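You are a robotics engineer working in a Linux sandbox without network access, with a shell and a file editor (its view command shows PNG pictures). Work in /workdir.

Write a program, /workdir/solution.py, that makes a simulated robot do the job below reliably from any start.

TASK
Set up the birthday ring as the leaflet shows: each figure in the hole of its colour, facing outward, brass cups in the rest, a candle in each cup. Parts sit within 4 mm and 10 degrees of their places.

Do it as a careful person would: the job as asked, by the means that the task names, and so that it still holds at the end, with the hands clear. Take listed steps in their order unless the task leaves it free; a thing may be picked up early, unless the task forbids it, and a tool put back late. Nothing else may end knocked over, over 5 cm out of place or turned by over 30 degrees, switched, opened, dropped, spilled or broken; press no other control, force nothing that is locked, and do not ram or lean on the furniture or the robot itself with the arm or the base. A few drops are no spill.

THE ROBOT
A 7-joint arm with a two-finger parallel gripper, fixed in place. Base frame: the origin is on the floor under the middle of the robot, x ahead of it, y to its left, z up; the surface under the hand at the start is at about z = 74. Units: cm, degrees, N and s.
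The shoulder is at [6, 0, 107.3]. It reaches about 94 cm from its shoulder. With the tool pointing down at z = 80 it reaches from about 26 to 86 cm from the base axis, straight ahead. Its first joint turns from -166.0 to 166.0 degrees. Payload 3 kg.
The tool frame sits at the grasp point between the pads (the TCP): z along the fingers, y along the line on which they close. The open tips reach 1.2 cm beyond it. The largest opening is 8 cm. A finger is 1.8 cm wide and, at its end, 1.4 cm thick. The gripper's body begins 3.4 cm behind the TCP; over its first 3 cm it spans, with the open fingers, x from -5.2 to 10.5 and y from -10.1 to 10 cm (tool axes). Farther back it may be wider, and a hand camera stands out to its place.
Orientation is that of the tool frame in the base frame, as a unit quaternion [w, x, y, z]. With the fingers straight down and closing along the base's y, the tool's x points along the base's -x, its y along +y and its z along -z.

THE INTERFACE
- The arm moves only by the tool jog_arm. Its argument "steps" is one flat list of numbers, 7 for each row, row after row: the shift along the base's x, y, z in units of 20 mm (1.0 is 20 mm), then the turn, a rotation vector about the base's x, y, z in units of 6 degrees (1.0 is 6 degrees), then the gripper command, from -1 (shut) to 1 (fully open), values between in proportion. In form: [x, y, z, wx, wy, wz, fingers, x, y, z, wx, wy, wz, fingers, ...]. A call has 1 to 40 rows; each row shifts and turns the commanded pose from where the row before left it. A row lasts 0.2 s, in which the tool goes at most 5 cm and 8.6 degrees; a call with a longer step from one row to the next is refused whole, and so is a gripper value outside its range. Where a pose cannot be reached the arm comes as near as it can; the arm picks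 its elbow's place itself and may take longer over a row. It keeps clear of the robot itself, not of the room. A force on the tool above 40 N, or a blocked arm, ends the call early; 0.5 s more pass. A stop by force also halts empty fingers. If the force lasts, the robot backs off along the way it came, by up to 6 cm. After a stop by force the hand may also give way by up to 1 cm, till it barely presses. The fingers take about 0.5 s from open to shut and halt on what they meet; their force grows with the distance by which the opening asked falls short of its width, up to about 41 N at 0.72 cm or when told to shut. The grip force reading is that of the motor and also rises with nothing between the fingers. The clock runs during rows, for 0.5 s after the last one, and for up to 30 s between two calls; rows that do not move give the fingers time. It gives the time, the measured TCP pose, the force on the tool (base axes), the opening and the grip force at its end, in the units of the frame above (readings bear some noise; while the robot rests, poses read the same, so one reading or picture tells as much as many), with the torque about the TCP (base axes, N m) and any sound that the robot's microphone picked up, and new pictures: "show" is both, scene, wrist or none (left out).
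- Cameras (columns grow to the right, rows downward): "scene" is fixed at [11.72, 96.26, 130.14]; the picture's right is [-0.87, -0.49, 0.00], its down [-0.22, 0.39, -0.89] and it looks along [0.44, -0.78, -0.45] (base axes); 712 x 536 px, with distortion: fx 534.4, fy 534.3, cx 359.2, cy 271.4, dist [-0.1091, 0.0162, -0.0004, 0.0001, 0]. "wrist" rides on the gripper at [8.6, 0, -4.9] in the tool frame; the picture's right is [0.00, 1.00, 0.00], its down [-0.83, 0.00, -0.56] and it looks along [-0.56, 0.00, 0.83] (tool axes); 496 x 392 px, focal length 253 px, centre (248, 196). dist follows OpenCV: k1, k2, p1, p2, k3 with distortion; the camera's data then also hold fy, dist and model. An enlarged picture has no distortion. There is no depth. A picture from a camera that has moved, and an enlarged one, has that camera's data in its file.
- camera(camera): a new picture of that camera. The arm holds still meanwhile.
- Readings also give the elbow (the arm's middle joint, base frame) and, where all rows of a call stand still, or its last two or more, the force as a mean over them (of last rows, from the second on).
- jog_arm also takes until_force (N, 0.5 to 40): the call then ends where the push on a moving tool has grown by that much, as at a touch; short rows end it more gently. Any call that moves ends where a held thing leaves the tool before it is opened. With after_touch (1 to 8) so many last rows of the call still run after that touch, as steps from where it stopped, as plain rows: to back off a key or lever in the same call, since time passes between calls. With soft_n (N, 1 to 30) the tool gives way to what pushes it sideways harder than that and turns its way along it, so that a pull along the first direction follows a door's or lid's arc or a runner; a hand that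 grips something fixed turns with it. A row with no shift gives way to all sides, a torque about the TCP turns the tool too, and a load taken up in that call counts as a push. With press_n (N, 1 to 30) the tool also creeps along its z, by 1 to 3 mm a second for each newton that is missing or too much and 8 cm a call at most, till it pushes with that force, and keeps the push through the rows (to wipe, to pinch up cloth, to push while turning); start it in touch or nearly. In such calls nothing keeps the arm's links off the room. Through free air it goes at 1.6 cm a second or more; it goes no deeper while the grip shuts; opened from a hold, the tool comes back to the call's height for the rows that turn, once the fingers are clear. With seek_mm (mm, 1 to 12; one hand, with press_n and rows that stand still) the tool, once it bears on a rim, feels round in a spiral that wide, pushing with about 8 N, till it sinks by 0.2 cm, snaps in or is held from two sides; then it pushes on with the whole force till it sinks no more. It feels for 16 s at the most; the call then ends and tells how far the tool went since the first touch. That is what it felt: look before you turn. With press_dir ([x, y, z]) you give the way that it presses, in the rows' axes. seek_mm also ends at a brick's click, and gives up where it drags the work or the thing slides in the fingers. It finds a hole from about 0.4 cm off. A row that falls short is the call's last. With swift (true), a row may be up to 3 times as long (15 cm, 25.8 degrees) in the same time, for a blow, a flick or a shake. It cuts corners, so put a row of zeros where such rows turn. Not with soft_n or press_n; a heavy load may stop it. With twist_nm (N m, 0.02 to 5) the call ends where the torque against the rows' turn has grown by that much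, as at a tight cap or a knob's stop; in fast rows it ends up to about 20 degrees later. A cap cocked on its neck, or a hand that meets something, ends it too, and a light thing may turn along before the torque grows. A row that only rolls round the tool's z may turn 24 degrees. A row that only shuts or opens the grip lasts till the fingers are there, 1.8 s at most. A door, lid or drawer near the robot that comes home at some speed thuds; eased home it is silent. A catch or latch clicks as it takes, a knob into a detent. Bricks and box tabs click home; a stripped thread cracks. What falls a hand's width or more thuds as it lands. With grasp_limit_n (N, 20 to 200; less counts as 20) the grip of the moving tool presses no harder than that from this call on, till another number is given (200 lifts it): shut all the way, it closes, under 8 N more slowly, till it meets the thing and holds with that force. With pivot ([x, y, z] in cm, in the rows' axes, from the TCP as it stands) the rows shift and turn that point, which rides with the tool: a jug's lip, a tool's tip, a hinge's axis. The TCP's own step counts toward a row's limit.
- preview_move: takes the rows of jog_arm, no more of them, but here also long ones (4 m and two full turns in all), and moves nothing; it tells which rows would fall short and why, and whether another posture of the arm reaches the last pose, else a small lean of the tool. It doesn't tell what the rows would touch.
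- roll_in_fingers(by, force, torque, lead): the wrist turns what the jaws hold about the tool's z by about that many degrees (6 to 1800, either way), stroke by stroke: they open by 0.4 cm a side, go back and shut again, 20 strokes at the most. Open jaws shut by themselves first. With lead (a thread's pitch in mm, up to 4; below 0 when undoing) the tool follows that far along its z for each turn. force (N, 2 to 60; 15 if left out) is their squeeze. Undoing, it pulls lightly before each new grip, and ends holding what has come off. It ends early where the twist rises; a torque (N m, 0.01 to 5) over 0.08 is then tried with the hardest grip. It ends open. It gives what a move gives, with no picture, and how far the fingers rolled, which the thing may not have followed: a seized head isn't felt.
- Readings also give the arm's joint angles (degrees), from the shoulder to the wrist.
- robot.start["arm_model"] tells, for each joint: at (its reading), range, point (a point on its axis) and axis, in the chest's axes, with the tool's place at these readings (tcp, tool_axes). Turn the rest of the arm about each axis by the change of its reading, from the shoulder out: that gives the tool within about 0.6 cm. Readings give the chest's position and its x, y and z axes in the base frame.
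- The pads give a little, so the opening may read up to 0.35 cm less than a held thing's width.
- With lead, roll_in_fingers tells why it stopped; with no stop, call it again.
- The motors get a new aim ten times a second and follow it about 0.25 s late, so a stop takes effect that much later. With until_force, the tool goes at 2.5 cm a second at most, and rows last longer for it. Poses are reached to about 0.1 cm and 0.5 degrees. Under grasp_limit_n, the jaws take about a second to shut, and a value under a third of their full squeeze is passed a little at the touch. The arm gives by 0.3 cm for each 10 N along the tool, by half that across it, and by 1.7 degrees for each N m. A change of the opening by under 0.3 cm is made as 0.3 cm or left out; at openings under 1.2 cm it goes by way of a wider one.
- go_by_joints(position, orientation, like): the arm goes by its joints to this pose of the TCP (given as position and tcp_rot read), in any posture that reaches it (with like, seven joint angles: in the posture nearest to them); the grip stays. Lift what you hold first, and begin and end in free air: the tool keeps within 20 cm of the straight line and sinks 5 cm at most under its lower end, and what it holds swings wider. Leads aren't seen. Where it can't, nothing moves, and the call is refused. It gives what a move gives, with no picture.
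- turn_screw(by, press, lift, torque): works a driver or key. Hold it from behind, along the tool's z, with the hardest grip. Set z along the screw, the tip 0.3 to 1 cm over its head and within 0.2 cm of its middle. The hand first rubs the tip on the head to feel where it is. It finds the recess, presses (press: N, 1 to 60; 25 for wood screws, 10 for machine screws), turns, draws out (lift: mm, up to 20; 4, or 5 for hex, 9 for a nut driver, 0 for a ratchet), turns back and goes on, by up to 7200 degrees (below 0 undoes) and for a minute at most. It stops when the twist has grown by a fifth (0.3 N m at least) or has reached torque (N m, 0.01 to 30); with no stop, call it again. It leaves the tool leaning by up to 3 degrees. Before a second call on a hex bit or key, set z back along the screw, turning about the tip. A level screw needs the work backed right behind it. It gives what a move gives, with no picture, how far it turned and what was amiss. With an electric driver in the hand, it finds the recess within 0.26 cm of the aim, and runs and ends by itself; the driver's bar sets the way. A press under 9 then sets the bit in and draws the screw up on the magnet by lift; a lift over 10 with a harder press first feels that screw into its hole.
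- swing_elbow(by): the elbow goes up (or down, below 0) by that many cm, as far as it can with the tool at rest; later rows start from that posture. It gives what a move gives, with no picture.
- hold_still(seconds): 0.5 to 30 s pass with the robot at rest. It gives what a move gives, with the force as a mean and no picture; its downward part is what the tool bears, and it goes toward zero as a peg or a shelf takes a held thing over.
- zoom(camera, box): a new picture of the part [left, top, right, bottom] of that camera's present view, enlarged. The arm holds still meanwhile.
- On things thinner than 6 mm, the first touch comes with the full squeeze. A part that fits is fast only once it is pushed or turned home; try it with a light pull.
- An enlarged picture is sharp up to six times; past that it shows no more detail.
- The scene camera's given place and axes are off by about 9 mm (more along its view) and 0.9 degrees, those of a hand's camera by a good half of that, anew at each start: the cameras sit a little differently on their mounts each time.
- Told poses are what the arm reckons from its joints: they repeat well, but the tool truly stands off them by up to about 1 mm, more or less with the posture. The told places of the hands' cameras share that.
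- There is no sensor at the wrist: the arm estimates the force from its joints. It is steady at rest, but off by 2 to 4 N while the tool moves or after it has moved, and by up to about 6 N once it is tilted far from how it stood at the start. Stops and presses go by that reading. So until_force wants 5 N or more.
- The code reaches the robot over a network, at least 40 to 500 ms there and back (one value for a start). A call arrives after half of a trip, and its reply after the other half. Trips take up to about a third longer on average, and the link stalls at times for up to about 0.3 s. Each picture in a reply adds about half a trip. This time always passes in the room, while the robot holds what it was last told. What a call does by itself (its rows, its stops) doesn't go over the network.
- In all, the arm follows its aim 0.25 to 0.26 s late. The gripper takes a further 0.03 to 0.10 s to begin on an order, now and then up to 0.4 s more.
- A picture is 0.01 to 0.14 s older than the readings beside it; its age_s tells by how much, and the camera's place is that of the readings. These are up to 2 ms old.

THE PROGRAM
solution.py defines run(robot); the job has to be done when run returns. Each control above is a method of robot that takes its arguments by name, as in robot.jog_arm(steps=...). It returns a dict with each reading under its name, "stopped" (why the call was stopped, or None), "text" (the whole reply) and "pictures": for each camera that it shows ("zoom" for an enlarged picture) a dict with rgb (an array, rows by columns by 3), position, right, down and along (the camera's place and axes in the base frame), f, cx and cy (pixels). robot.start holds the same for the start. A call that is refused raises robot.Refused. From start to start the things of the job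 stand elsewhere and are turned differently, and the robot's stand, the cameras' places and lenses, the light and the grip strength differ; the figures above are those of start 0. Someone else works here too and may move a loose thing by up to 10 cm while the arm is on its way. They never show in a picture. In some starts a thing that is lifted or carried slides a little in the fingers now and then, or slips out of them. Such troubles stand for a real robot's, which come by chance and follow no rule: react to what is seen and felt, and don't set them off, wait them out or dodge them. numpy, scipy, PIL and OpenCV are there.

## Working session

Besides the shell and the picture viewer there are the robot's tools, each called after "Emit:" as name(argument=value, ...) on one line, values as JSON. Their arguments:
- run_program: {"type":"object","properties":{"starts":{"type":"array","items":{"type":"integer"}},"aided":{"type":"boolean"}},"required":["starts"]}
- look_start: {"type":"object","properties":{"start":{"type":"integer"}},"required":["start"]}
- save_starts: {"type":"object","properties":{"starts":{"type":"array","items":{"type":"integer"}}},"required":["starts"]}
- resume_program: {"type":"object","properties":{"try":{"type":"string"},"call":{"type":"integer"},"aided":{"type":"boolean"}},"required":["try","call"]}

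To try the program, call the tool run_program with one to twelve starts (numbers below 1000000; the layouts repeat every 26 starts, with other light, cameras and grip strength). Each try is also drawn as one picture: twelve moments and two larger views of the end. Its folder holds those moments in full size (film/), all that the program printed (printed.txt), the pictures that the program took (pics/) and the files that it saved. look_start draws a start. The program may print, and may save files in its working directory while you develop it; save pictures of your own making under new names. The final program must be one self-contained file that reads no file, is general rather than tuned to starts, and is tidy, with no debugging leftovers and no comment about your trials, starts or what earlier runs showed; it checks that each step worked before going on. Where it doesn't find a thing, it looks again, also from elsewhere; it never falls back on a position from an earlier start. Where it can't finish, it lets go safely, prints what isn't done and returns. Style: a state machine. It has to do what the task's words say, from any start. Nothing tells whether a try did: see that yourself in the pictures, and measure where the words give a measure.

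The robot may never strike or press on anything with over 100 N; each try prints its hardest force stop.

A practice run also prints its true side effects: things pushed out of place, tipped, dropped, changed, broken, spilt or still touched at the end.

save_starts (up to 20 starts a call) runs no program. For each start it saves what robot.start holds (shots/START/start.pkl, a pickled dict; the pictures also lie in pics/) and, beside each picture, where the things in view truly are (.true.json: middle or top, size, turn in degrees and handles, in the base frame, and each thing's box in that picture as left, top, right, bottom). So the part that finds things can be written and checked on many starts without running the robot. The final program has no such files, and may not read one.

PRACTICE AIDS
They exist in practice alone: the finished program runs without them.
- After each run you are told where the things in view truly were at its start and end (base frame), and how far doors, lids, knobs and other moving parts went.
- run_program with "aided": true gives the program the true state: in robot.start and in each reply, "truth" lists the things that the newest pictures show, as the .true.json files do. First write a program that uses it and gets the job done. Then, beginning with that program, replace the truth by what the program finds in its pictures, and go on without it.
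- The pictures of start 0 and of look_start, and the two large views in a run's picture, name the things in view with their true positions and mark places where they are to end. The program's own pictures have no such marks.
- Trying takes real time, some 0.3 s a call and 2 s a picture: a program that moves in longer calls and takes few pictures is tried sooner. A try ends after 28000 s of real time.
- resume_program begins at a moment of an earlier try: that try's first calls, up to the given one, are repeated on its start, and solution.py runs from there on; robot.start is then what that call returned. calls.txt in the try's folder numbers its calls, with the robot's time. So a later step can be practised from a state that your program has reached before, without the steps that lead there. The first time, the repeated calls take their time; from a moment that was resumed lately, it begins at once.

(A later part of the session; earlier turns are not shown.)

```bash
cd /workdir && cat src/70_job.py; cat dev/wrap.py dev/x_drop.py; cat dev/n.sh dev/tr.sh dev/f.sh dev/pics.py
```

```text
# ---------------------------------------------------------------------------------- the job

TABLE = 74  # roughly, until the ring has been measured
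ATTEMPTS = 16


def around(*clouds, margin):
    """Points that enclose the clouds with a margin."""
    return (np.vstack(clouds)[::5, None] + margin * np.vstack([np.eye(3), -np.eye(3)])).reshape(-1, 3)


class Job:
    """The state machine. Each state is a method that returns the next one; Trouble leads to recover."""

    def __init__(self, robot):
        self.robot, self.arm, self.world = robot, Arm(robot), None
        self.focus = None  # where things may have changed
        self.step = self.part = self.grasp = self.goal = None
        self.direct = False  # whether the goal is the part's seat, rather than a rest on the table
        self.clearing = False  # whether parts are being moved out of the way of the step's part
        self.counts, self.tried_grips, self.inspected = collections.Counter(), [], []

    def run(self):
        state = self.find_ring
        while state:
            note('--', state.__name__, self.step and (self.step[0].name, self.step[1]))
            try:
                state = state()
            except (Trouble, self.robot.Refused) as trouble:
                print(f"{state.__name__}: {trouble}")
                note('TROUBLE', trouble)
                state = self.recover if self.count("troubles") < 40 else self.finish

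    # ---- helpers

    def count(self, what):
        self.counts[what] += 1
        return self.counts[what]

    def bearing(self, point):
        return heading(point - self.arm.kinematics.shoulder)

    def on_table(self, distance, bearing):
        return self.arm.kinematics.shoulder * [1, 1, 0] + distance * direction(bearing) + TABLE * Z

    def open_steps(self):
        return self.world.open_steps() if self.world else STEPS

    def steps_left(self):
        """The open steps that can be taken now and have not been given up."""
        return [(shape, hole) for shape, hole in self.open_steps()
                if self.counts[shape, hole] <= ATTEMPTS and (shape is not CANDLE or self.world.filled(CUP, hole))]

    def travel(self, target):
        """Rises, swings over everything on the table and sinks to a tool pose."""
        arm = self.arm
        held = self.part if arm.gripping else None
        load = apply(inv(self.grasp.pose), held.shape.cloud[::3]) if held else np.empty((0, 3))
        world = self.world or World(shift(self.on_table(66, 0) + RING.THICKNESS * Z))
        rise, joints = Planner(arm, world, held).route(target, load)
        if rise > 0.3:
            arm.move(raised(arm.pose, rise))
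        arm.swing(joints)
        if arm.pose[2, 3] - target[2, 3] > 0.3:
            arm.move(target, until_force=12)

    def tour(self, tools, detail=None):
        """Views from those of the tool poses that the arm can get to."""
        views = []
        for tool in tools:
            with contextlib.suppress(NoWay):
                self.travel(tool)
                views.append(self.arm.look(detail))
        return views

    def circle_round(self, point, distance, detail=None):
        """Views of a point from three sides."""
        tools = []
        for side in (-70, 0, 70):
            options = [aimed(point, distance, self.bearing(point) + side * share, pitch)
                       for share, pitch in ((1, 20), (0.7, 10), (0.5, 0), (0.35, -10))]
            tools += list(itertools.compress(options, self.arm.kinematics.solve(options)[1]))[:1]
        return self.tour(tools, detail)

    def seat(self):
        return self.world.seat(*self.step)

    def measure_hold(self, view):
        """Updates the grasp from a view of the part in the fingers."""
        shape = self.part.shape
        score, pose = in_fingers(shape, view.tool @ inv(self.grasp.pose), view)
        note('hold', score, difference(inv(view.tool) @ pose, inv(self.grasp.pose)))
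        if score < 0.45:
            raise Trouble(f"the {shape.name} cannot be made out in the fingers")
        self.part.pose, self.grasp = pose, self.grasp._replace(pose=inv(pose) @ view.tool)

    def forget_part(self):
        self.focus = self.part.middle * [1, 1, 0] + self.world.table * Z
        self.world.parts.remove(self.part)
        self.part, self.inspected = None, []

    def can_take(self, part, seat):
        """Settles on a grasp for this part, if there is one."""
        if part.shape.round and 1 < lean(part.pose) < 179:  # rolled so that its x axis is level
            part.pose = part.pose @ turn(Z, heading(part.pose[2]) - 90)
        plan = Planner(self.arm, self.world, part).pick(part, seat, self.tried_grips)
        if plan:
            self.part, (self.grasp, part.pose, self.direct) = part, plan
            note('plan', part.shape.name, part.middle, lean(part.pose), np.array(self.grasp[2:]), 'tilt', 180 - lean(part.pose @ self.grasp.pose), 180 - lean(self.grasp.pose), self.direct)
        return bool(plan)

    def blockers(self, part):
        """The parts that keep the hand from this one: loose ones if that is enough, the tallest first."""
        arm, world = self.arm, self.world
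        for movable in (world.loose(*PARTS), world.parts):
            plan = Planner(arm, world, *movable).pick(part, None, self.tried_grips)
            if plan:
                grasp, pose, _ = plan
                for other in sorted(set(movable) - {part}, key=lambda other: -other.cloud[:, 2].max()):
                    alone = Planner(arm, world, *world.besides(other))
                    if np.isinf(alone.costs((pose @ grasp.entry)[None], grasp.opening)[0]):
                        yield other

    # ---- states

    def find_ring(self):
        if self.count("find ring") > 3:
            return self.finish
        first = self.bearing(self.arm.pose[:3, 3])
        for distance, bearing in itertools.product((68, 50, 85), (0, 35, -35, 70, -70, 105, -105)):
            for view in self.tour([aimed(self.on_table(distance, first + bearing), 46, first + bearing, 5)]):
                ring = spot_ring([view], TABLE + RING.THICKNESS)
                if ring is not None:
                    self.focus = ring[:3, 3]
                    return self.calibrate
        raise Trouble("the ring is not in sight")

    def calibrate(self):
        bearing, distance = self.bearing(self.focus), 30 + 3 * self.counts["find ring"]
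        sides = ((0, -20), (-55, -5), (-85, 20), (0, 30), (85, 20), (55, -5))
        views = self.tour([aimed(self.focus + 4 * direction(bearing + yaw), distance, bearing + yaw, pitch)
                           for yaw, pitch in sides])
        self.arm.mount, ring = calibrate(views, self.focus[2])
        self.arm.gains, self.world = colour_gains(views, ring), World(ring)
        return self.survey

    def survey(self):
        """Looks over the whole table, from other places each time."""
        again = self.count("survey") - 1
        bearing = self.bearing(self.world.ring.middle) + (0, 7, -7)[again % 3]
        spread, pitch = (1, 0) if again % 2 == 0 else (1.3, 10)
        sights = [(80, angle, 44, 0) for angle in span(45 * spread, -45 * spread, 18)]
        sights += [(54 - pitch, angle, 40, 10) for angle in span(-48 * spread, 48 * spread, 24)]
        views = self.tour([aimed(self.on_table(reach, bearing + angle), distance, bearing + angle, tilt + pitch)
                           for reach, angle, distance, tilt in sights])
        self.world.chart(views)
        self.world.update(views)
        self.focus = None
        return self.choose

    def look_around(self):
        self.world.update(self.circle_round(self.focus, 36))
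        self.focus = None
        return self.choose

    def seek(self):
        """Takes a close look at what may be the missing part, or else surveys the table again."""
        shape = self.step[0]
        for pose in self.world.leads[shape]:
            place = apply(pose, shape.middle)
            if all(norm(place - seen) > 3 for seen in self.inspected):
                self.inspected.append(place)
                self.world.update(self.circle_round(place, 28, around([place], margin=shape.radius + 4)))
                return self.choose
        self.counts[self.step] += 2
        return self.survey

    def choose(self):
        """Picks the next step."""
        if self.focus is not None:
            return self.look_around
        steps = self.steps_left()
        if not steps:
            return self.review
        if not (self.clearing and self.step in steps):
            self.step = steps[0]
        self.count(self.step)
        return self.plan if self.world.loose(self.step[0]) else self.seek

    def plan(self):
        """Finds a grasp on a part for the step or, failing that, on one that is in the way."""
        world = self.world
        parts = sorted(world.loose(self.step[0]), key=lambda part: (
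            self.counts[part] // 3, lean(part.pose) > 20, norm(part.middle - world.ring.middle)))
        seat = None if self.step in self.steps_left()[1:] else self.seat()
        self.clearing = not any(self.can_take(part, seat) for part in parts)
        if self.clearing and not any(self.can_take(other, None) for part in parts for other in self.blockers(part)):
            self.part = parts[0]
            self.counts[self.step] += 2
            raise Trouble(f"the hand cannot get at the {self.part.shape.name}")
        self.count(self.part)
        return self.approach

    def approach(self):
        """Brings the open fingers over the part and measures it from there."""
        arm, part = self.arm, self.part
        tool = part.pose @ self.grasp.entry
        over = raised(tool, part.cloud[:, 2].max() + 2.8 - tool[2, 3])
        self.travel(raised(over, 1.5))
        arm.open(self.grasp.opening)
        arm.move(over, until_force=12)
        view, others = arm.look(around(part.cloud, margin=1.5)), self.world.besides(part)
        pose = fit(part.shape, part.pose, [view], others)
        score = support(part.shape, pose, [view], others)
        note('pre', score, difference(pose, part.pose))
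        if np.isnan(score) and self.count(("hidden", self.step)) > 1:  # it has just been seen from elsewhere
            return self.grip
        if not score > 0.6:
            self.tried_grips.append(tool)
            raise Trouble(f"the {part.shape.name} is not seen where it was")
        if part.shape is CUP:
            pose = right_way_round(pose, [view], others)
        change, part.pose = difference(pose @ self.grasp.entry, tool), pose
        return self.grip if norm(change[:3]) < 0.7 and norm(change[3:]) < 8 else self.choose

    def grip(self):
        arm, part = self.arm, self.part
        tool = part.pose @ self.grasp.entry
        self.tried_grips.append(tool)
        if arm.descend(tool, 0.45) > 0.4:
            raise Trouble(f"the hand met something on its way to the {part.shape.name}")
        note('at grip', difference(arm.pose, tool))
        hold = inv(arm.pose) @ tool @ inv(self.grasp.pose)
        arm.shut(20 if part.shape is CANDLE else 35)
        note('width', arm.opening, self.grasp.width)
        if not (-0.5 < arm.opening - self.grasp.width < 0.3 if self.grasp.firm else arm.gripping):
            arm.open(self.grasp.opening)
            raise Trouble(f"the fingers did not close squarely on the {part.shape.name}")
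        hold[1, 3] = inv(self.grasp.pose)[1, 3]
        self.grasp = self.grasp._replace(pose=inv(hold), opening=self.grasp.width + 1.4)
        self.counts["carry"] = 0
        arm.move(raised(arm.pose, 3), 0.6)
        return self.carry

    def carry(self):
        """Takes the part over its seat or, where it cannot go in like this, over a rest on the table."""
        arm, part = self.arm, self.part
        if self.count("carry") > 7:
            return self.let_go
        part.pose = arm.pose @ inv(self.grasp.pose)
        planner = Planner(arm, self.world, part)
        cost, _, self.goal = planner.to_seat(part, self.seat(), [self.grasp])
        self.direct = self.direct and np.isfinite(cost) and self.counts["carry"] < 5
        if not self.direct:
            cost, _, self.goal = planner.to_rest(part, [self.grasp])
        if np.isinf(cost):
            return self.let_go
        note('goal', self.direct, self.goal[:3, 3], lean(self.goal), 180 - lean(self.goal @ self.grasp.pose))
        self.travel(raised(self.goal, 4.5) @ self.grasp.pose)
        return self.align if self.grasp.firm else self.let_go

    def align(self):
        """Measures the part in the fingers and the ring, then again from just over the goal."""
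        arm, world, part = self.arm, self.world, self.part
        on_ring = inv(world.ring.pose) @ self.goal
        wide = [arm.look()] if self.direct else []
        for attempt in range(4):
            part.pose = arm.pose @ inv(self.grasp.pose)
            view = arm.look(around(part.cloud, apply(self.goal, PEG * Z + circle(20)), margin=1))
            self.measure_hold(view)
            if self.direct:
                self.direct = world.track_ring(wide + [view] * (attempt > 0))
                if not self.direct:
                    raise Trouble("the ring is not where it was")
                self.goal = world.ring.pose @ on_ring
            over = raised(self.goal, 0.7 + PEG * self.direct)
            change = difference(over, part.pose)
            note('align', change)
            if norm(change[3:]) > 8:
                return self.carry
            if norm(change[:3]) < 0.3 and norm(change[3:]) < 1.5:
                break
            arm.move(over @ self.grasp.pose, 0.5, until_force=8)
        return self.insert if self.direct else self.put_down

    def insert(self):
        arm = self.arm
        tool = self.goal @ self.grasp.pose
        arm.descend(raised(tool, -0.4), 0.25)
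        note('insert', difference(arm.pose, tool))
        for height, manner in ((0.2, {"soft_n": 3}), (PEG - 0.35, {"seek_mm": 4})):  # rubbing, then still on the rim
            if arm.gripping and arm.pose[2, 3] - tool[2, 3] > height:
                arm.press(**manner)
                note('press', manner, difference(arm.pose, tool))
        if not arm.gripping:
            raise Trouble(f"the {self.part.shape.name} left the fingers")
        if abs(arm.pose[2, 3] - tool[2, 3] + 0.15) < 0.45:
            return self.release
        arm.move(raised(arm.pose, 3), 0.6)
        return self.carry

    def put_down(self):
        if self.arm.descend(raised(self.goal, -0.08) @ self.grasp.pose, 0.15) > 0.45:
            raise Trouble(f"the {self.part.shape.name} did not get down to the table")
        return self.release

    def release(self):
        arm, part = self.arm, self.part
        arm.open(self.grasp.opening)
        part.pose = self.goal
        arm.move(raised(arm.pose, part.cloud[:, 2].max() + 3.5 - arm.pose[2, 3]), 0.8)
        return self.check

    def check(self):
        """Makes sure that the part stands where it was let go."""
        world, part = self.world, self.part
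        view, others = self.arm.look(around(part.cloud, margin=2.5)), world.besides(part)
        if self.direct:
            world.track_ring([view])
        part.pose = fit(part.shape, part.pose, [view], others, *((SEATED, 0.2) if self.direct else (RESTING, 0.6)))
        score = support(part.shape, part.pose, [view], others)
        note('check', score, np.array(misfit(part.shape, part.pose, self.seat())))
        if not score > 0.6:
            raise Trouble(f"the {part.shape.name} is not seen where it was let go")
        world.take_stock()
        if self.direct and part.hole is None:
            raise Trouble(f"the {part.shape.name} does not sit well")
        self.part = None
        return self.choose

    def review(self):
        """Looks at the whole ring, and takes up again what has come undone."""
        before, self.step, self.part = self.open_steps(), None, None
        if self.count("review") > 3:
            return self.finish
        self.world.update(self.circle_round(self.world.ring.middle, 36))
        return self.finish if self.open_steps() == before else self.choose

    def let_go(self):
        """Lowers the part till it touches and opens the fingers."""
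        arm = self.arm
        arm.descend(raised(arm.pose, self.world.table - arm.pose[2, 3]), 0.4)
        arm.open(arm.opening + 1.4)
        return self.recover

    def recover(self):
        """Backs off and finds out how things stand."""
        arm = self.arm
        if self.world is None:
            return self.find_ring
        self.focus = self.world.ring.middle
        if arm.fingers == -1 and self.part:
            self.part.pose = arm.pose @ inv(self.grasp.pose)
        arm.jog(arm.rows(raised(arm.pose, max(0, self.world.table + 16 - arm.pose[2, 3])), arm.pose, 0.8))
        if arm.gripping:
            return self.carry
        if self.part:
            self.forget_part()
        arm.open(8)
        return self.look_around

    def finish(self):
        """Leaves the hand empty and clear, and tells what is not done."""
        arm = self.arm
        with contextlib.suppress(self.robot.Refused):
            if arm.gripping:
                self.let_go()
            arm.jog(arm.rows(raised(arm.pose, max(0, TABLE + 28 - arm.pose[2, 3])), arm.pose, 1.5))
        undone = [f"{shape.name} at hole {hole + 1}" for shape, hole in self.open_steps()]
        print("Not done: " + ", ".join(undone) if undone else "The ring is set up.")


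def run(robot):
    Job(robot).run()


# ==== development wrapper ====
import pickle as _pk, time as _tm, builtins as _bi
_run = run
class _Proxy:
    def __init__(s, r):
        s._r = r; s.Refused = r.Refused; s.start = r.start; s._f = open('log.pkl', 'wb'); _pk.dump(('start', {}, r.start), s._f); s._n = 0
    def __getattr__(s, name):
        def call(**kw):
            try:
                out = getattr(s._r, name)(**kw)
            except s._r.Refused as e:
                _pk.dump((name, kw, str(e)), s._f); s._f.flush(); note('REFUSED', name, e); raise
            s._n += 1
            _pk.dump((name, kw, out), s._f); s._f.flush()
            return out
        return call
_px = None
def note(*a):
    with np.printoptions(precision=2, suppress=True, linewidth=200), open('notes.txt', 'a') as f:
        _bi.print('[%d]' % (_px._n if _px else 0), *[round(float(x), 2) if isinstance(x, (float, np.floating)) else x for x in a], file=f)
def run(robot):
    global _px
    _px = _Proxy(robot); t = _tm.time()
    try:
        _run(_px)
    finally:
        note('real', _tm.time() - t, 'cpu', _tm.process_time())
_Job_init = Job.__init__
def _init(self, robot):
    global _job
    _job = self; _Job_init(self, robot)
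Job.__init__ = _init
_note = note
def note(*a):
    _note(*a)
    if a[0] in ('--', 'hold', 'pre', 'check'):
        job = _job; w = job.world; T = lambda t: (t.shape.name, t.pose.copy(), t.hole, t.shape.boxes)
        with open('states.pkl', 'ab') as out:
            _pk.dump(dict(n=_px._n, what=a[1] if a[0] == '--' else '#' + a[0], step=job.step and (job.step[0].name, job.step[1]), part=job.part and T(job.part), grasp=job.grasp and tuple(job.grasp), goal=job.goal, direct=job.direct,
                things=w and [T(t) for t in w.things], border=w and w.border, spots=w and w.spots, table=w and w.table, mount=job.arm.mount, gains=job.arm.gains, joints=job.arm.joints, pose=job.arm.pose, opening=job.arm.opening), out)
_travel = Job.travel
_rng = np.random.default_rng()
def _dropping(self, target):
    arm = self.arm
    if arm.gripping and self.direct and self.count(('inject', self.step)) == 1 and _rng.random() < (0.75 if self.part.shape is CANDLE else 0.4):
        load = apply(inv(self.grasp.pose), self.part.shape.cloud[::3])
        rise, joints = Planner(arm, self.world, self.part).route(target, load)
        if rise > 0.3: arm.move(raised(arm.pose, rise))
        share = _rng.uniform(0.02, 0.8)
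        arm.swing(arm.joints + share * (joints - arm.joints))
        note('INJECTED DROP', share, arm.pose[:3, 3])
        arm.open(arm.opening + 1.0); arm.shut(30)
        raise Trouble('injected')
    _travel(self, target)
Job.travel = _dropping
#!/bin/bash
# compact notes of a run
grep -v -e '\] -- ' -e '\] spot' -e 'passed' /workdir/runs/$1/notes.txt | sed -e 's/  */ /g' -e 's/\[ /[/g' -e 's/ \]/]/g' -e 's/stopped stopped in row/STOP/' -e 's/the force on the tool changed by as much as was asked[^[]*/force /' -e 's/it sank and bears again[^[]*/sank /' | cut -c1-170
#!/bin/bash
# notes round troubles: run before after
/workdir/dev/n.sh $1 | grep -v -e '\] ring \[' -e 'at grip' -e '\] mouth' -e '\] seated' -e '\] block' -e '\] present' -e '\] leaflet' | grep -B${2:-8} -A${3:-4} TROUBLE | cut -c1-150
#!/bin/bash
/workdir/dev/n.sh $1 | grep -v -e '\] ring \[' -e 'at grip' -e '\] mouth' -e '\] seated' -e '\] align' -e ': force' | awk -F'[][]' -v a=$2 -v b=$3 '$2>=a && $2<=b' | cut -c1-130
import sys; exec(open('dev/common.py').read())
ims=[]
for a in sys.argv[3:]:
    run,ns=a.split(':'); L=[l for l in load(run) if not isinstance(l[2],str)]
    for n in ns.split(','):
        im=np.ascontiguousarray(L[zooms(L,0,int(n))[-1]][2]['pictures']['zoom']['rgb'][...,::-1]); cv2.putText(im,n,(5,30),0,1,(255,255,255),2); ims.append(im)
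mont(ims,'tmp/a.png',int(sys.argv[1]),int(sys.argv[2]))
```

```bash
cd /workdir && dev/f.sh 015_start10 400 700 | head -150; ls runs/015_start10 runs/015_start10/film
```

```text
[401] width 0.04 4.33
[402] TROUBLE the fingers did not close squarely on the candle
[413] found candle 0.98 [62.4 12.64 74.7] 90.1 -140.34 False
[413] plan candle [62.4 12.64 74.7] 90.1 [4.88 6. 15.05 0.] tilt 20.0 101.51 False
[419] pre 1.0 [-0.01 0.04 -0.05 0.05 0.04 -0.53]
[421] width 0.0 4.88
[422] TROUBLE the fingers did not close squarely on the candle
[433] found candle 0.98 [62.07 12.46 74.74] 90.12 -146.89 False
[433] plan candle [62.07 12.46 74.74] 90.12 [4.37 5.5 13.63 0.] tilt 20.0 103.32 False
[440] pre 1.0 [-0. 0.04 -0.07 0.06 0.04 -0.52]
[442] width 0.0 4.37
[443] TROUBLE the fingers did not close squarely on the candle
[454] found candle 1.0 [61.76 12.36 74.69] 90.08 -150.66 False
[454] plan candle [61.76 12.36 74.69] 90.08 [5.5 6.5 16.87 0.] tilt 20.0 100.12 False
[461] pre 1.0 [-0.02 0.03 -0.05 0.02 0.01 -0.57]
[463] width 0.0 5.5
[464] TROUBLE the fingers did not close squarely on the candle
[475] found candle 0.96 [60.41 13.9 74.71] 90.23 -151.87 False
[475] plan candle [61.68 18.28 80.91] 0.26 [1.2 4. 0. 1.] tilt 0.26 0.0 False
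[480] pre 0.82 [-0.04 0.05 -0.04 0.24 0.19 0.]
[482] width 1.1 1.2
[483] goal False [43.59 45.39 74.11] 0.0 0.12
[488] hold 0.99 [0.01 0. 0.01 -0.26 0.53 0.]
[491] hold 0.99 [-0. 0. 0. -0.04 0.01 0.]
[496] check 0.98 [22.24 0.06]
[496] plan candle [43.56 45.45 78.58] 0.07 [1.2 4. 0. 1.] tilt 0.07 0.0 False
[503] pre 0.98 [-0.03 -0.01 -0.03 -0. 0. -0.]
[505] width 1.08 1.2
[506] goal False [43.59 45.39 74.11] 0.0 0.25
[509] hold 0.95 [-0.03 0.03 0.07 -0.39 -0.03 0.]
[512] hold 0.96 [-0. 0. 0.01 -0.01 0.03 -0.]
[517] check 0.98 [22.08 0.02]
[517] plan candle [60.41 13.9 74.71] 90.23 [3.87 5. 7.22 0.] tilt 0.0 90.23 False
[524] pre 0.99 [0.29 -0.5 -0.06 -0.04 -0.02 0.04]
[526] width 2.12 3.87
[527] goal False [59.25 -34.05 74.74] 90.05 0.49
[543] ring anew 0.66 [2.6 1.66 -0.02 0.01 -0. 2.91]
[543] plan candle [43.68 45.34 78.57] 0.03 [1.2 4. 0. 1.] tilt 0.03 0.0 True
[548] pre 0.98 [0.01 0.02 -0.03 -0.07 -0.07 0.]
[550] width 1.12 1.2
[551] goal True [64.53 19.59 76.46] 0.0 0.36
[558] hold 0.98 [-0.01 -0. 0. -0.48 0.08 -0.]
[561] hold 0.93 [0.01 -0. 0. -0. 0.21 -0.]
[562] insert [0.06 0.06 -0.09 -0.38 -0.34 0.22]
[566] check 0.91 [0.1 0.4]
[614] leaflet [85.92 24.55 -0.19] 0.21
[614] block [60.42 51.8] [21.5 12.5] 90.0
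[614] block [57.42 -2.2] [22.5 12.5] 90.0
[614] block [18.17 -28.7] [17.5 12.] 90.0
[614] present [94.27 -19.47] [22.55 13.34] 78.69
[614] found candle 0.99 [60.41 -28.98 74.66] 90.16 144.73 False
[614] plan candle [60.41 -28.98 74.66] 90.16 [1.2 4. 0.75 1.] tilt 5.16 85.0 True
[621] pre 0.98 [0.08 0.09 0.03 -0.37 0.26 -0.01]
[623] width 1.12 1.2
[624] goal True [62.68 32.33 76.44] 0.0 84.74
[632] hold 0.84 [-0.08 -0.01 0.04 0.02 -0.11 0.16]
[635] hold 0.91 [-0. 0. -0. 0. -0.04 0.02]
[636] insert [-0.09 0.04 -0.13 0.1 0.31 0.23]
[640] check 0.99 [0.14 0.64]
[652] real 1824.58 cpu 95.56
runs/015_start10:
calls.txt
film
film.png
log.pkl
notes.txt
pics
printed.txt
solution.py
states.pkl

runs/015_start10/film:
00_0s.png
01_39s.png
02_97s.png
03_142s.png
04_198s.png
05_276s.png
06_385s.png
07_529s.png
08_733s.png
09_858s.png
10_1002s.png
11_1124s.png
```

```bash
cd /workdir && sed -n 515,545p runs/015_start10/calls.txt | cut -c1-200; grep -n -A14 '^\[524\]' runs/015_start10/notes.txt | cut -c1-220 | head -60; python3 dev/pics.py 3 600 015_start10:413,475,524,537,540,543
```

```text
515 901.9 s jog_arm
516 903.2 s hold_still
517 903.4 s zoom
518 905.2 s jog_arm
519 907.3 s go_by_joints
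520 911.2 s jog_arm
521 912.7 s jog_arm
522 914.2 s jog_arm
523 915.5 s hold_still
524 915.7 s zoom
525 918.1 s jog_arm
526 920.6 s jog_arm
527 922.7 s jog_arm
528 924.5 s jog_arm
529 927.4 s go_by_joints
530 930.2 s jog_arm
531 934.1 s jog_arm
532 935.7 s jog_arm
533 940.2 s jog_arm
534 942.0 s jog_arm
535 946.3 s go_by_joints
536 947.5 s hold_still
537 947.8 s zoom
538 950.2 s go_by_joints
539 951.4 s hold_still
540 951.7 s zoom
541 954.1 s go_by_joints
542 955.3 s hold_still
543 955.6 s zoom
544 962.4 s go_by_joints
545 964.7 s jog_arm
496:[524] pre 0.99 [ 0.29 -0.5  -0.06 -0.04 -0.02  0.04]
497:[524] -- grip ('candle', 1)
498-[525] at grip [-0.02  0.03 -0.01  0.01  0.35 -0.06]
499-[526] width 2.12 3.87
500-[527] -- carry ('candle', 1)
501-[527] goal False [ 59.25 -34.05  74.74] 90.05 0.49
502-[530] -- let_go ('candle', 1)
503-[531]    stopped stopped in row 16: the force on the tool changed by as much as was asked; the commanded pose now lies on the r [58.91, -31.94, 75.24] [-0.6, -0.5, 1.7] 1.13
504-[532] -- recover ('candle', 1)
505-[534] -- look_around ('candle', 1)
506-[543] spot 4.47
507-[543] ring anew 0.66 [ 2.6   1.66 -0.02  0.01 -0.    2.91]
508-[543] seated toadstool 0.9 [0.11 1.45]
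509-[543] seated number 0.9 [0.13 0.49]
510-[543] seated candle 0.97 [0.12 0.71]
511-[543] seated cup 0.9 [0.15 0.77]
```

View /workdir/tmp/a.png

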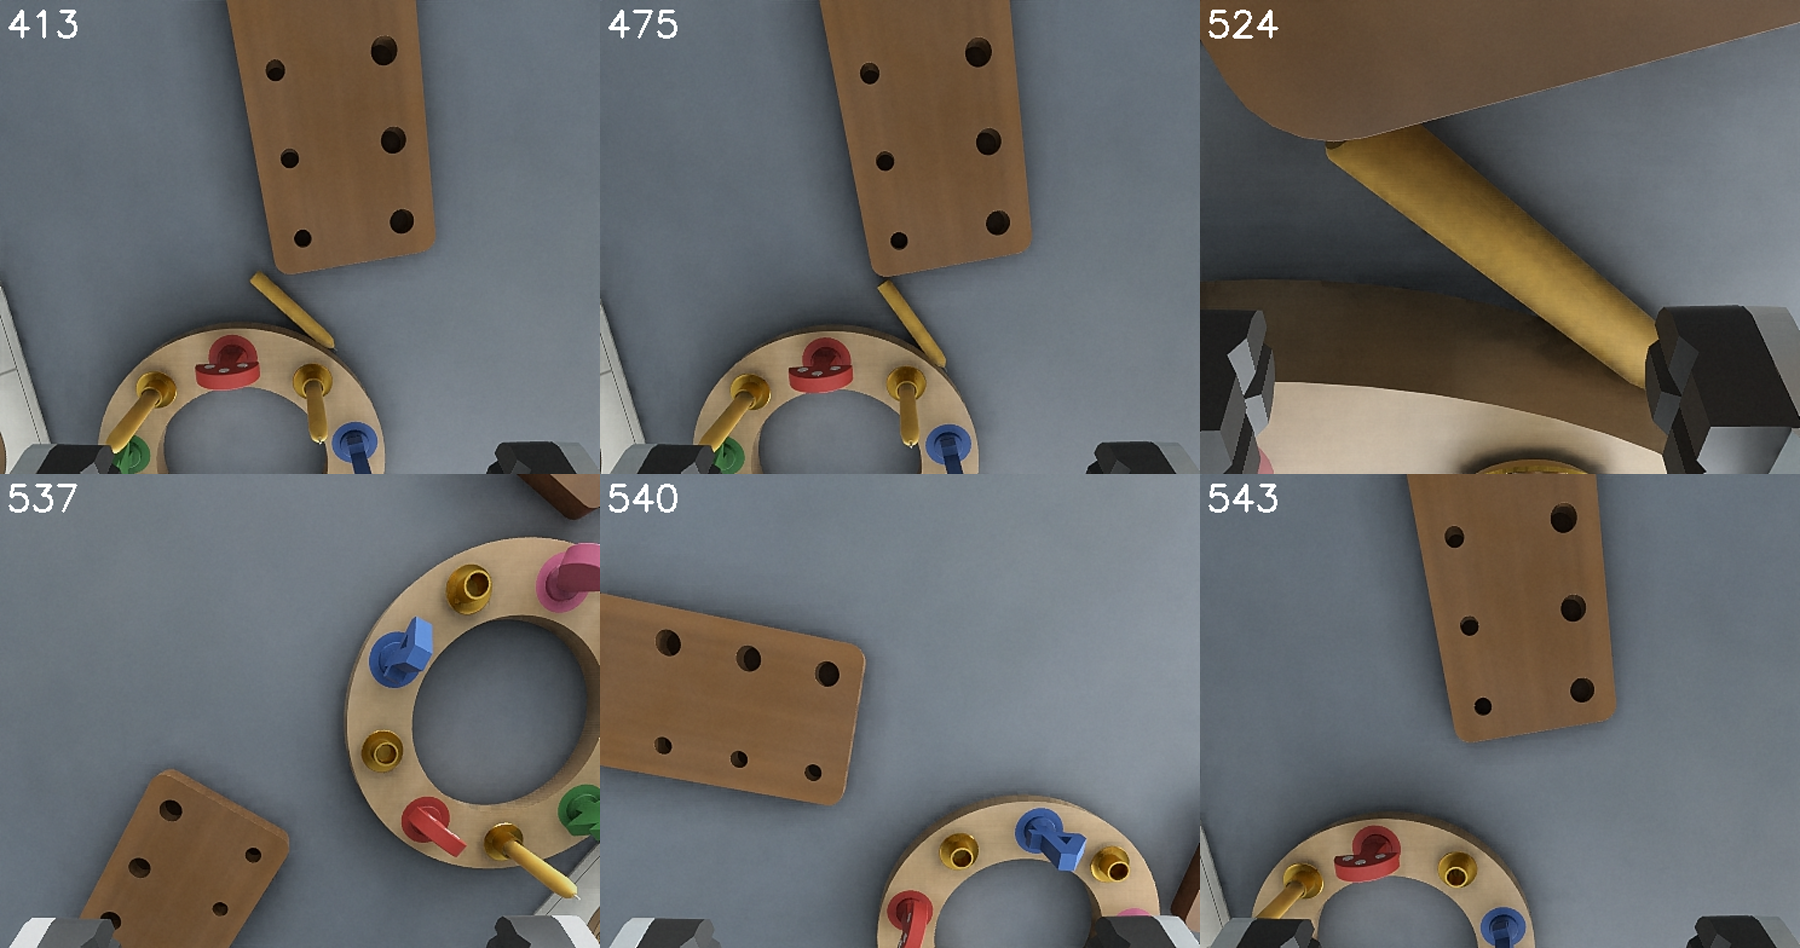

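```bash
cd /workdir && dev/f.sh 015_start5 340 420; echo ------; dev/f.sh 015_start16 385 480
```

```text
[343] pre 0.89 [0. -0.06 0. -0.08 -0.09 -0.]
[345] width 1.73 1.8
[346] goal True [57.18 10.75 74.79] 0.0 0.26
[353] hold 0.79 [-0.02 -0.03 0.01 0.52 -0.06 -0.]
[356] hold 0.87 [0.02 -0. -0.01 0.03 -0.06 -0.]
[357] insert [0. -0.06 -0.02 0.27 0.47 -0.08]
[361] check 0.85 [0.06 0.32]
[361] plan cup [60.08 11.7 77.41] 66.02 [3.29 6. 4.75 1.] tilt 27.32 60.0 False
[369] pre 0.32 [-0.36 1.44 -0.02 31.4 -21.17 -75.33]
[369] TROUBLE the cup is not seen where it was
[381] found cup 0.84 [59.66 16.14 75.48] 64.53 158.51 False
[381] plan cup [59.66 16.14 75.48] 64.53 [2.09 3.5 6.28 0.] tilt 0.0 64.53 False
[387] pre 0.99 [-0.01 -0.03 -0.04 -0.3 0.43 -0.59]
[389] width 1.65 2.09
[390] goal False [37.73 42.73 74.89] 64.97 0.59
------
[386] check 0.98 [57.69 0.02]
[386] plan candle [64.33 -9.24 79.14] 0.06 [1.2 4. 0. 1.] tilt 0.06 0.0 False
[392] pre 0.96 [0.04 0. -0.04 -0.14 -0.19 0.]
[394] width 1.18 1.2
[395] goal False [41.64 44.61 74.13] 0.0 0.1
[401] hold 0.98 [0.02 0.04 0.06 -0.19 0.78 0.]
[404] hold 0.99 [-0.01 -0. 0.02 0.02 0.05 -0.]
[409] check 0.98 [33.95 0.05]
[409] plan cup [61.63 -10.33 75.55] 64.39 [2.42 3.5 7.43 0.] tilt 0.0 64.39 False
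[417] pre 0.38 [0.72 1.42 0. -0.84 2.13 4.76]
[417] TROUBLE the cup is not seen where it was
[428] found cup 0.78 [62.38 -10.07 75.56] 64.38 -2.85 False
[428] plan cup [62.38 -10.07 75.56] 64.38 [2.5 3.5 11.49 0.] tilt 0.0 64.38 False
[433] pre nan [0.11 -2.64 0.06 -81.08 16.06 114.93]
[433] TROUBLE the cup is not seen where it was
[444] found cup 0.83 [61.81 -10.51 77.45] 67.37 5.93 True
[444] plan cup [61.81 -10.51 77.45] 67.45 [1.8 4.5 0. 1.] tilt 2.55 70.0 False
[449] pre 0.96 [0.02 -0.06 0.02 -0.39 -0.29 -0.61]
[451] width 1.72 1.8
[452] goal False [57.12 -39.07 74.88] 64.4 5.64
[457] hold 0.87 [0.06 0.01 -0.08 -0.23 -0.09 0.63]
[460] hold 0.94 [-0.02 -0. 0.02 0.23 -0.92 -0.6]
[465] check 0.99 [55.32 64.54]
[465] plan cup [56.65 -40.44 75.42] 64.54 [1.8 4.5 0.55 1.] tilt 0.46 65.0 True
[473] pre 1.0 [0.02 0.06 0.01 0.57 -0.19 0.03]
[475] width 1.71 1.8
[476] goal True [58.06 14.86 74.8] 0.0 65.37
[478] INJECTED DROP 0.29 [60.24 -24.82 88.69]
[480] TROUBLE injected
```

```bash
cd /workdir && dev/f.sh 015_start5 300 343; echo; dev/f.sh 015_start16 325 386;  python3 dev/pics.py 4 480 015_start5:338,351,361,369,375 015_start16:417,428,433,444,449
```

```text
[300] goal True [57.18 10.75 74.79] 0.0 0.08
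[302] INJECTED DROP 0.32 [71.25 -5.82 89.53]
[304] TROUBLE injected
[315] found cup 0.96 [71.23 -5.63 75.64] 0.16 -0.0 False
[315] plan cup [71.23 -5.63 75.62] 0.27 [1.8 4.5 0. 1.] tilt 4.93 5.0 True
[320] pre 0.97 [-0.06 -0.03 0.09 0.35 0.18 -0.]
[322] width 1.73 1.8
[323] goal True [57.18 10.75 74.79] 0.0 4.77
[325] stopped the held thing left the tool; the commanded pose is now the measured one [57.12, 10.79, 89.25] [-1.1, 0.2, 0.0] 0.0
[325] TROUBLE a swing was stopped
[337] found cup 0.82 [60.08 11.7 77.41] 66.02 101.27 True
[337] plan cup [59.73 -25.07 75.68] 0.38 [1.8 4.5 0. 1.] tilt 0.38 0.0 True
[343] pre 0.89 [0. -0.06 0. -0.08 -0.09 -0.]

[331] hold 0.91 [-0.01 0. 0.03 0.09 -0.08 0.01]
[334] hold 0.86 [0.02 0. -0.01 -0.08 0.2 -0.01]
[335] insert [0.03 0.01 -0.07 -0.23 0.1 -0.44]
[339] check 0.95 [0.05 0.08]
[339] plan cup [67.94 -36.65 75.72] 0.39 [1.8 4.5 0. 1.] tilt 0.39 0.0 True
[346] pre 0.96 [0.02 0.05 -0.03 0.21 -0.28 0.]
[348] width 1.77 1.8
[349] goal True [70.28 18.98 74.77] 0.0 0.36
[356] hold 0.85 [-0.02 0. 0.02 0.19 -0.01 -0.]
[359] hold 0.86 [0.01 0. -0. -0.06 0.09 0.]
[360] insert [0.02 0. -0.04 0.48 -0.13 0.07]
[364] check 0.87 [0.05 0.32]
[364] plan candle [64.33 -15.03 79.14] 0.06 [1.2 4. 0. 1.] tilt 0.06 0.0 False
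[370] pre 0.96 [0.04 0.01 -0.03 -0.08 -0.13 0.]
[372] width 1.17 1.2
[373] goal False [41.64 -40.39 74.13] 0.0 0.14
[378] hold 0.99 [0.01 0.02 0.02 0.02 0.35 -0.]
[381] hold 1.0 [-0.01 0. 0.01 -0.01 0.06 -0.]
[386] check 0.98 [57.69 0.02]
[386] plan candle [64.33 -9.24 79.14] 0.06 [1.2 4. 0. 1.] tilt 0.06 0.0 False
```

View /workdir/tmp/a.png

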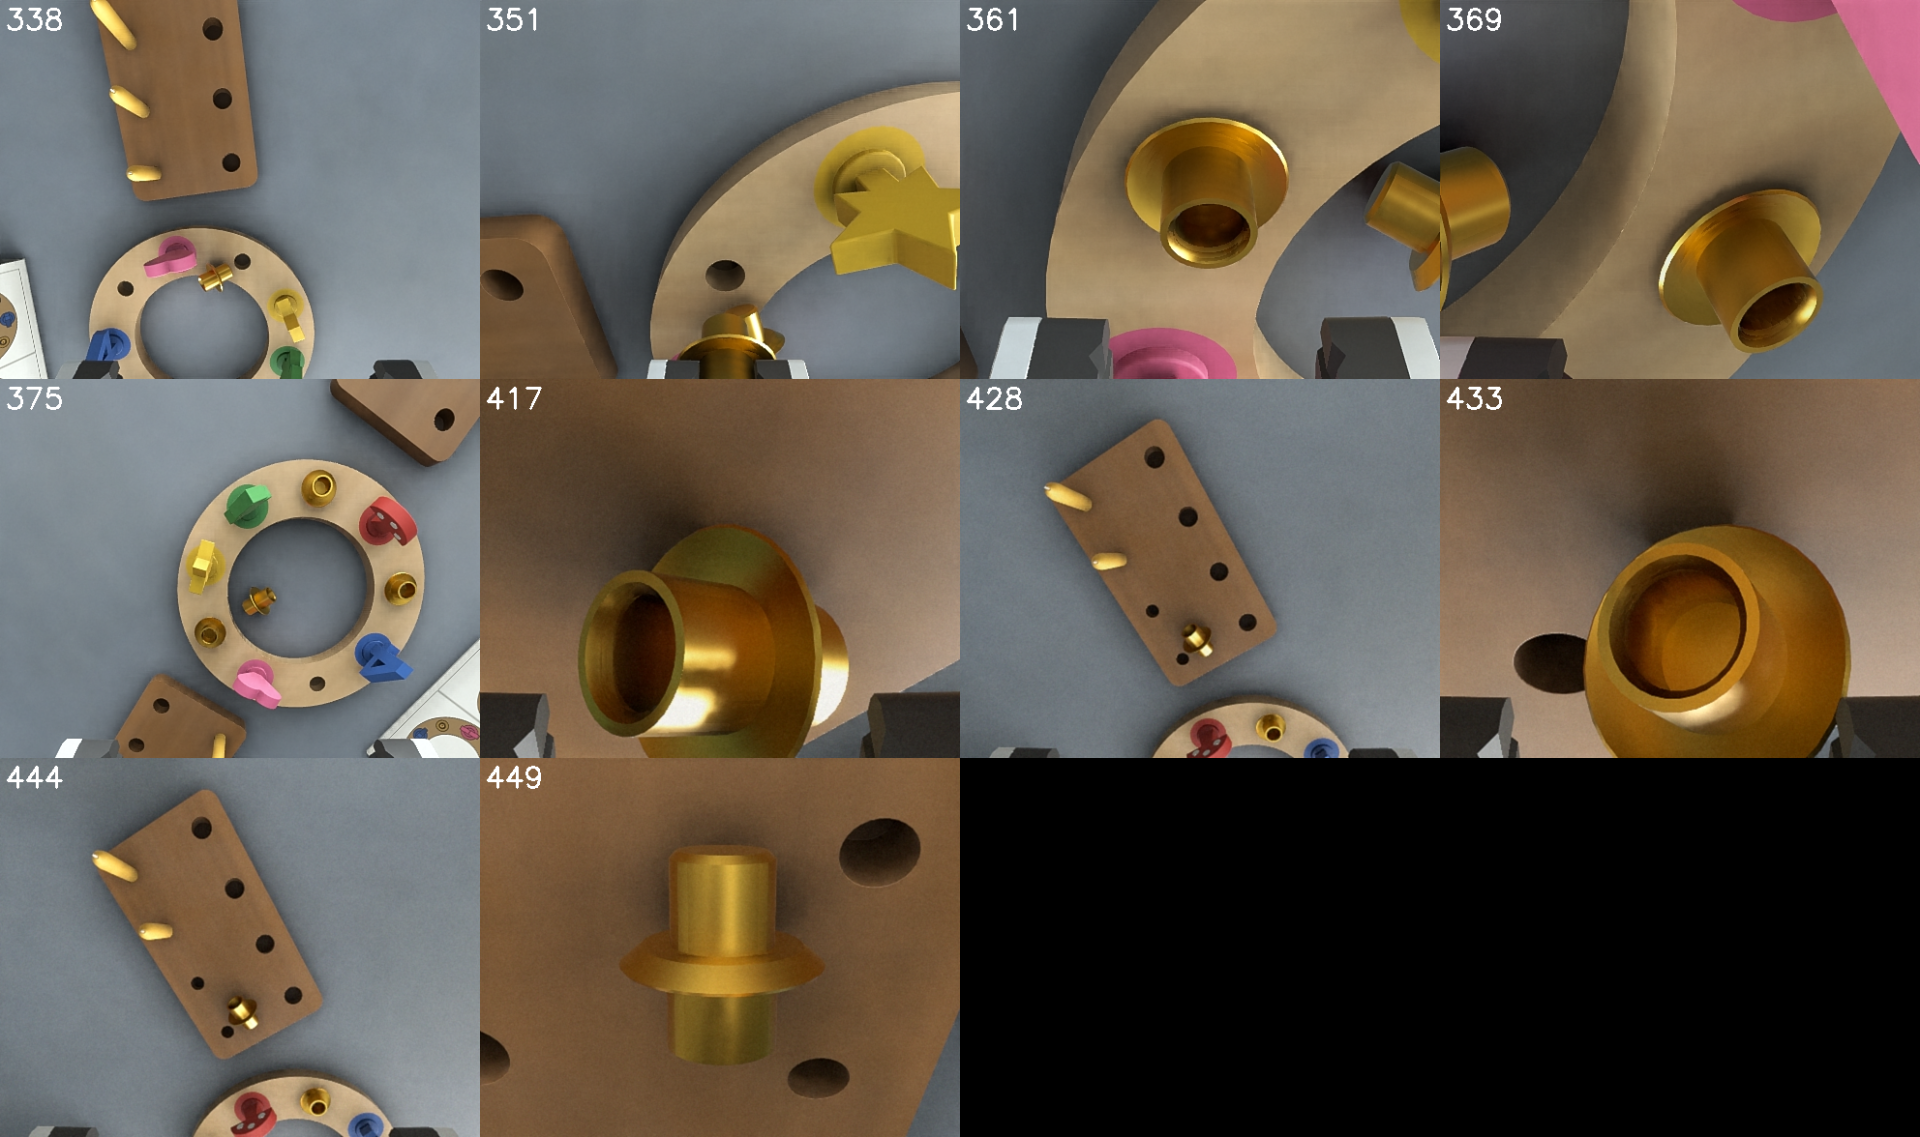

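```bash
cd /workdir && dev/f.sh 015_start6 120 185; for r in 015_start5 015_start6 015_start10 015_start16; do echo == $r; dev/n.sh $r | grep -B7 -A3 '\] press' | grep -v -e '\] ring \[' -e ': force' | cut -c1-110; done;  python3 dev/pics.py 4 480 015_start6:158,175
```

```text
[120] hold 0.94 [-0.01 0. 0.03 -0.09 -0.16 -0.12]
[121] insert [0.02 -0.02 -0.02 0.08 0.24 0.08]
[125] check 0.99 [0.05 0.22]
[125] plan heart [51.04 21.67 77.42] 0.08 [1.19 4. 0. 1.] tilt 14.96 15.0 True
[132] pre 0.92 [-0.03 -0.01 -0.02 0.08 -0.05 -0.06]
[134] width 1.18 1.19
[135] goal True [72.95 11.1 74.76] 0.0 14.82
[143] hold 0.95 [-0.03 0. -0.01 -0.26 -0.52 -0.26]
[146] hold 0.9 [0.01 -0. -0. -0.03 0.04 0.09]
[147] insert [-0. -0.05 0.02 0.37 -0.23 0.18]
[151] check 0.9 [0.04 0.78]
[151] plan toadstool [41.01 48.63 77.27] 0.08 [1.19 4. 0. 1.] tilt 0.08 0.0 True
[158] pre 0.53 [-0.24 -0.61 -0.01 -0.02 -0.07 0.06]
[158] TROUBLE the toadstool is not seen where it was
[169] found toadstool 0.99 [41.02 48.61 77.29] 0.23 62.25 False
[169] plan toadstool [41.02 48.61 77.29] 0.23 [1.19 4. 0. 1.] tilt 10.19 10.0 True
[174] pre 0.94 [0.04 -0.06 0.05 -0.01 -0.17 0.08]
[176] width 1.15 1.19
[177] goal True [73.36 30.8 74.76] 0.0 9.78
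[183] hold 0.9 [-0.02 -0.03 0.02 0.13 -0.07 -0.46]
== 015_start5
[153] align [-0.06 -0.07 -2.43 -0.13 1.28 0.09]
[156] hold 0.94 [-0.01 0.01 -0.01 -0.05 -0.21 -0.04]
[156] align [-0.04 -0.05 -0.03 0.17 0.47 0.07]
[157] insert [0.09 -0.07 1.29 0.16 0.16 -0.12]
[158] press {'soft_n': 3} [0.04 -0.04 0.52 -0.09 -0.16 0.65]
[159] goal True [63.84 9.18 74.8] 0.0 51.44
[166] hold 0.94 [0. 0.01 0.01 -0.03 0.13 -0.04]
--
[217] align [-0.06 -0.12 -2.27 -0.46 -0.04 -0.07]
[220] hold 0.89 [0.02 -0. 0.01 0.01 0.16 0.02]
[220] align [-0.03 -0.02 -0.06 -0.32 -0.04 -0.02]
[221] insert [-0.08 -0.08 1.3 -0.09 -0.02 -0.15]
[222] press {'soft_n': 3} [-0.04 0.02 0.54 0.23 -0.2 0.02]
[223] goal True [72.79 18.36 74.78] 0.0 0.38
[230] hold 0.92 [-0.03 -0.01 -0.01 0.03 -0.23 0.07]
== 015_start6
[209] align [0.15 0.01 -2.44 0.55 0.35 -0.2]
[212] hold 0.89 [-0. -0.01 0.01 0.07 0.05 -0.2]
[212] align [-0. -0.02 0.05 0.04 0.12 0.15]
[213] insert [0.05 0. 1.18 -0.04 -0.12 -0.15]
[214] press {'soft_n': 3} [0.01 -0.01 -0.04 -0.2 -0.12 -0.15]
[218] check 0.92 [0.07 0.55]
[218] plan cup [52.23 13.17 75.68] 0.13 [1.8 4.5 0. 1.] tilt 5.11 5.0 True
--
[308] align [0.07 -0.01 -2.39 0.04 0.34 0.06]
[311] hold 0.88 [0.01 -0. 0. 0.1 0.12 -0.01]
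[311] align [0.04 -0.03 -0.06 0.05 -0.09 0.09]
[312] insert [0.02 0. 1.2 -0.05 0.09 -0.09]
[313] press {'soft_n': 3} [0.03 0.01 0.25 -0.05 0.09 -0.09]
[317] check 0.85 [0.04 0.3]
[317] plan cup [75.71 -14.69 75.72] 0.32 [1.8 4.5 0. 1.] tilt 0.32 0.0 True
== 015_start10
[242] align [-0.1 0.08 -2.32 -0.13 0.63 0.02]
[245] hold 0.94 [0. -0. -0. 0. -0.03 -0.]
[245] align [0.01 0.01 -0.05 -0.4 -0.45 -0.13]
[246] insert [-0.05 0.02 1.17 0.13 -0.11 0.27]
[247] press {'soft_n': 3} [-0.07 -0. 0.07 0.13 -0.11 0.27]
[251] check 0.92 [0.04 0.35]
[251] plan cup [70.74 -19.23 75.69] 0.29 [1.8 4.5 0. 1.] tilt 0.29 0.0 True
== 015_start16
[557] align [-0.02 0.09 -2.58 0.13 -0.42 0.31]
[560] hold 1.0 [0. -0. -0. 0.02 0.03 0.04]
[560] align [-0.03 0. 0.03 0.22 0.06 0.06]
[561] insert [0.07 0.02 1.35 0.24 -0.28 0.01]
[562] press {'soft_n': 3} [0. -0.05 0.18 0.16 -0.23 -0.09]
[566] check 1.0 [0.03 0.22]
[566] plan candle [64.35 -20.83 79.14] 0.14 [1.2 4. 0. 1.] tilt 0.14 0.0 True
--
[682] align [-0.05 -0.01 -2.4 -0.43 -0.28 0.14]
[685] hold 0.86 [0.08 0. -0.08 -0.02 0.75 -0.01]
[685] align [-0.01 0.06 -0.12 0.52 0.08 0.09]
[686] insert [0. 0.02 0.57 -0.28 -0.14 0.33]
[687] press {'soft_n': 3} [0.05 0.06 0.55 -0.29 -0.3 0.34]
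[688] goal True [70.27 18.96 76.46] 0.01 8.72
[694] hold 0.95 [0.02 0.02 -0.04 -0.17 0.46 -0.03]
[694] align [-0.05 -0.06 -2.57 0.45 -0.44 -0.11]
[697] hold 0.84 [0.05 -0.01 -0.03 0.03 0.15 0.]
[697] align [0.05 0.07 0.01 0.18 -0.32 -0.09]
[698] insert [-0.01 0.03 0.62 0.04 -0.24 -0.29]
[699] press {'soft_n': 3} [0.04 0.05 0.61 0.2 -0.27 -0.29]
[700] goal True [70.26 18.95 76.46] 0.0 8.12
[706] hold 0.96 [0.04 0.02 -0.03 -0.16 0.06 -0.02]
--
[709] align [0.04 0.01 -0.03 1.73 -0.84 0.05]
[712] hold 0.92 [0.03 -0. -0.01 -0.01 1.56 -0.02]
[712] align [0.06 -0.01 -0. 1.17 -0.3 0.05]
[713] insert [0.07 -0.08 0.78 -0.4 -0.01 0.05]
[714] press {'soft_n': 3} [0.09 -0.05 0.77 -0.31 0.05 -0.05]
[715] goal False [41.64 44.61 74.13] 0.0 4.78
[720] hold 0.99 [-0. -0. -0.02 -0.02 0.94 -0.01]
[720] align [-0.07 0.04 -3.79 0.9 0.03 -0.02]
```

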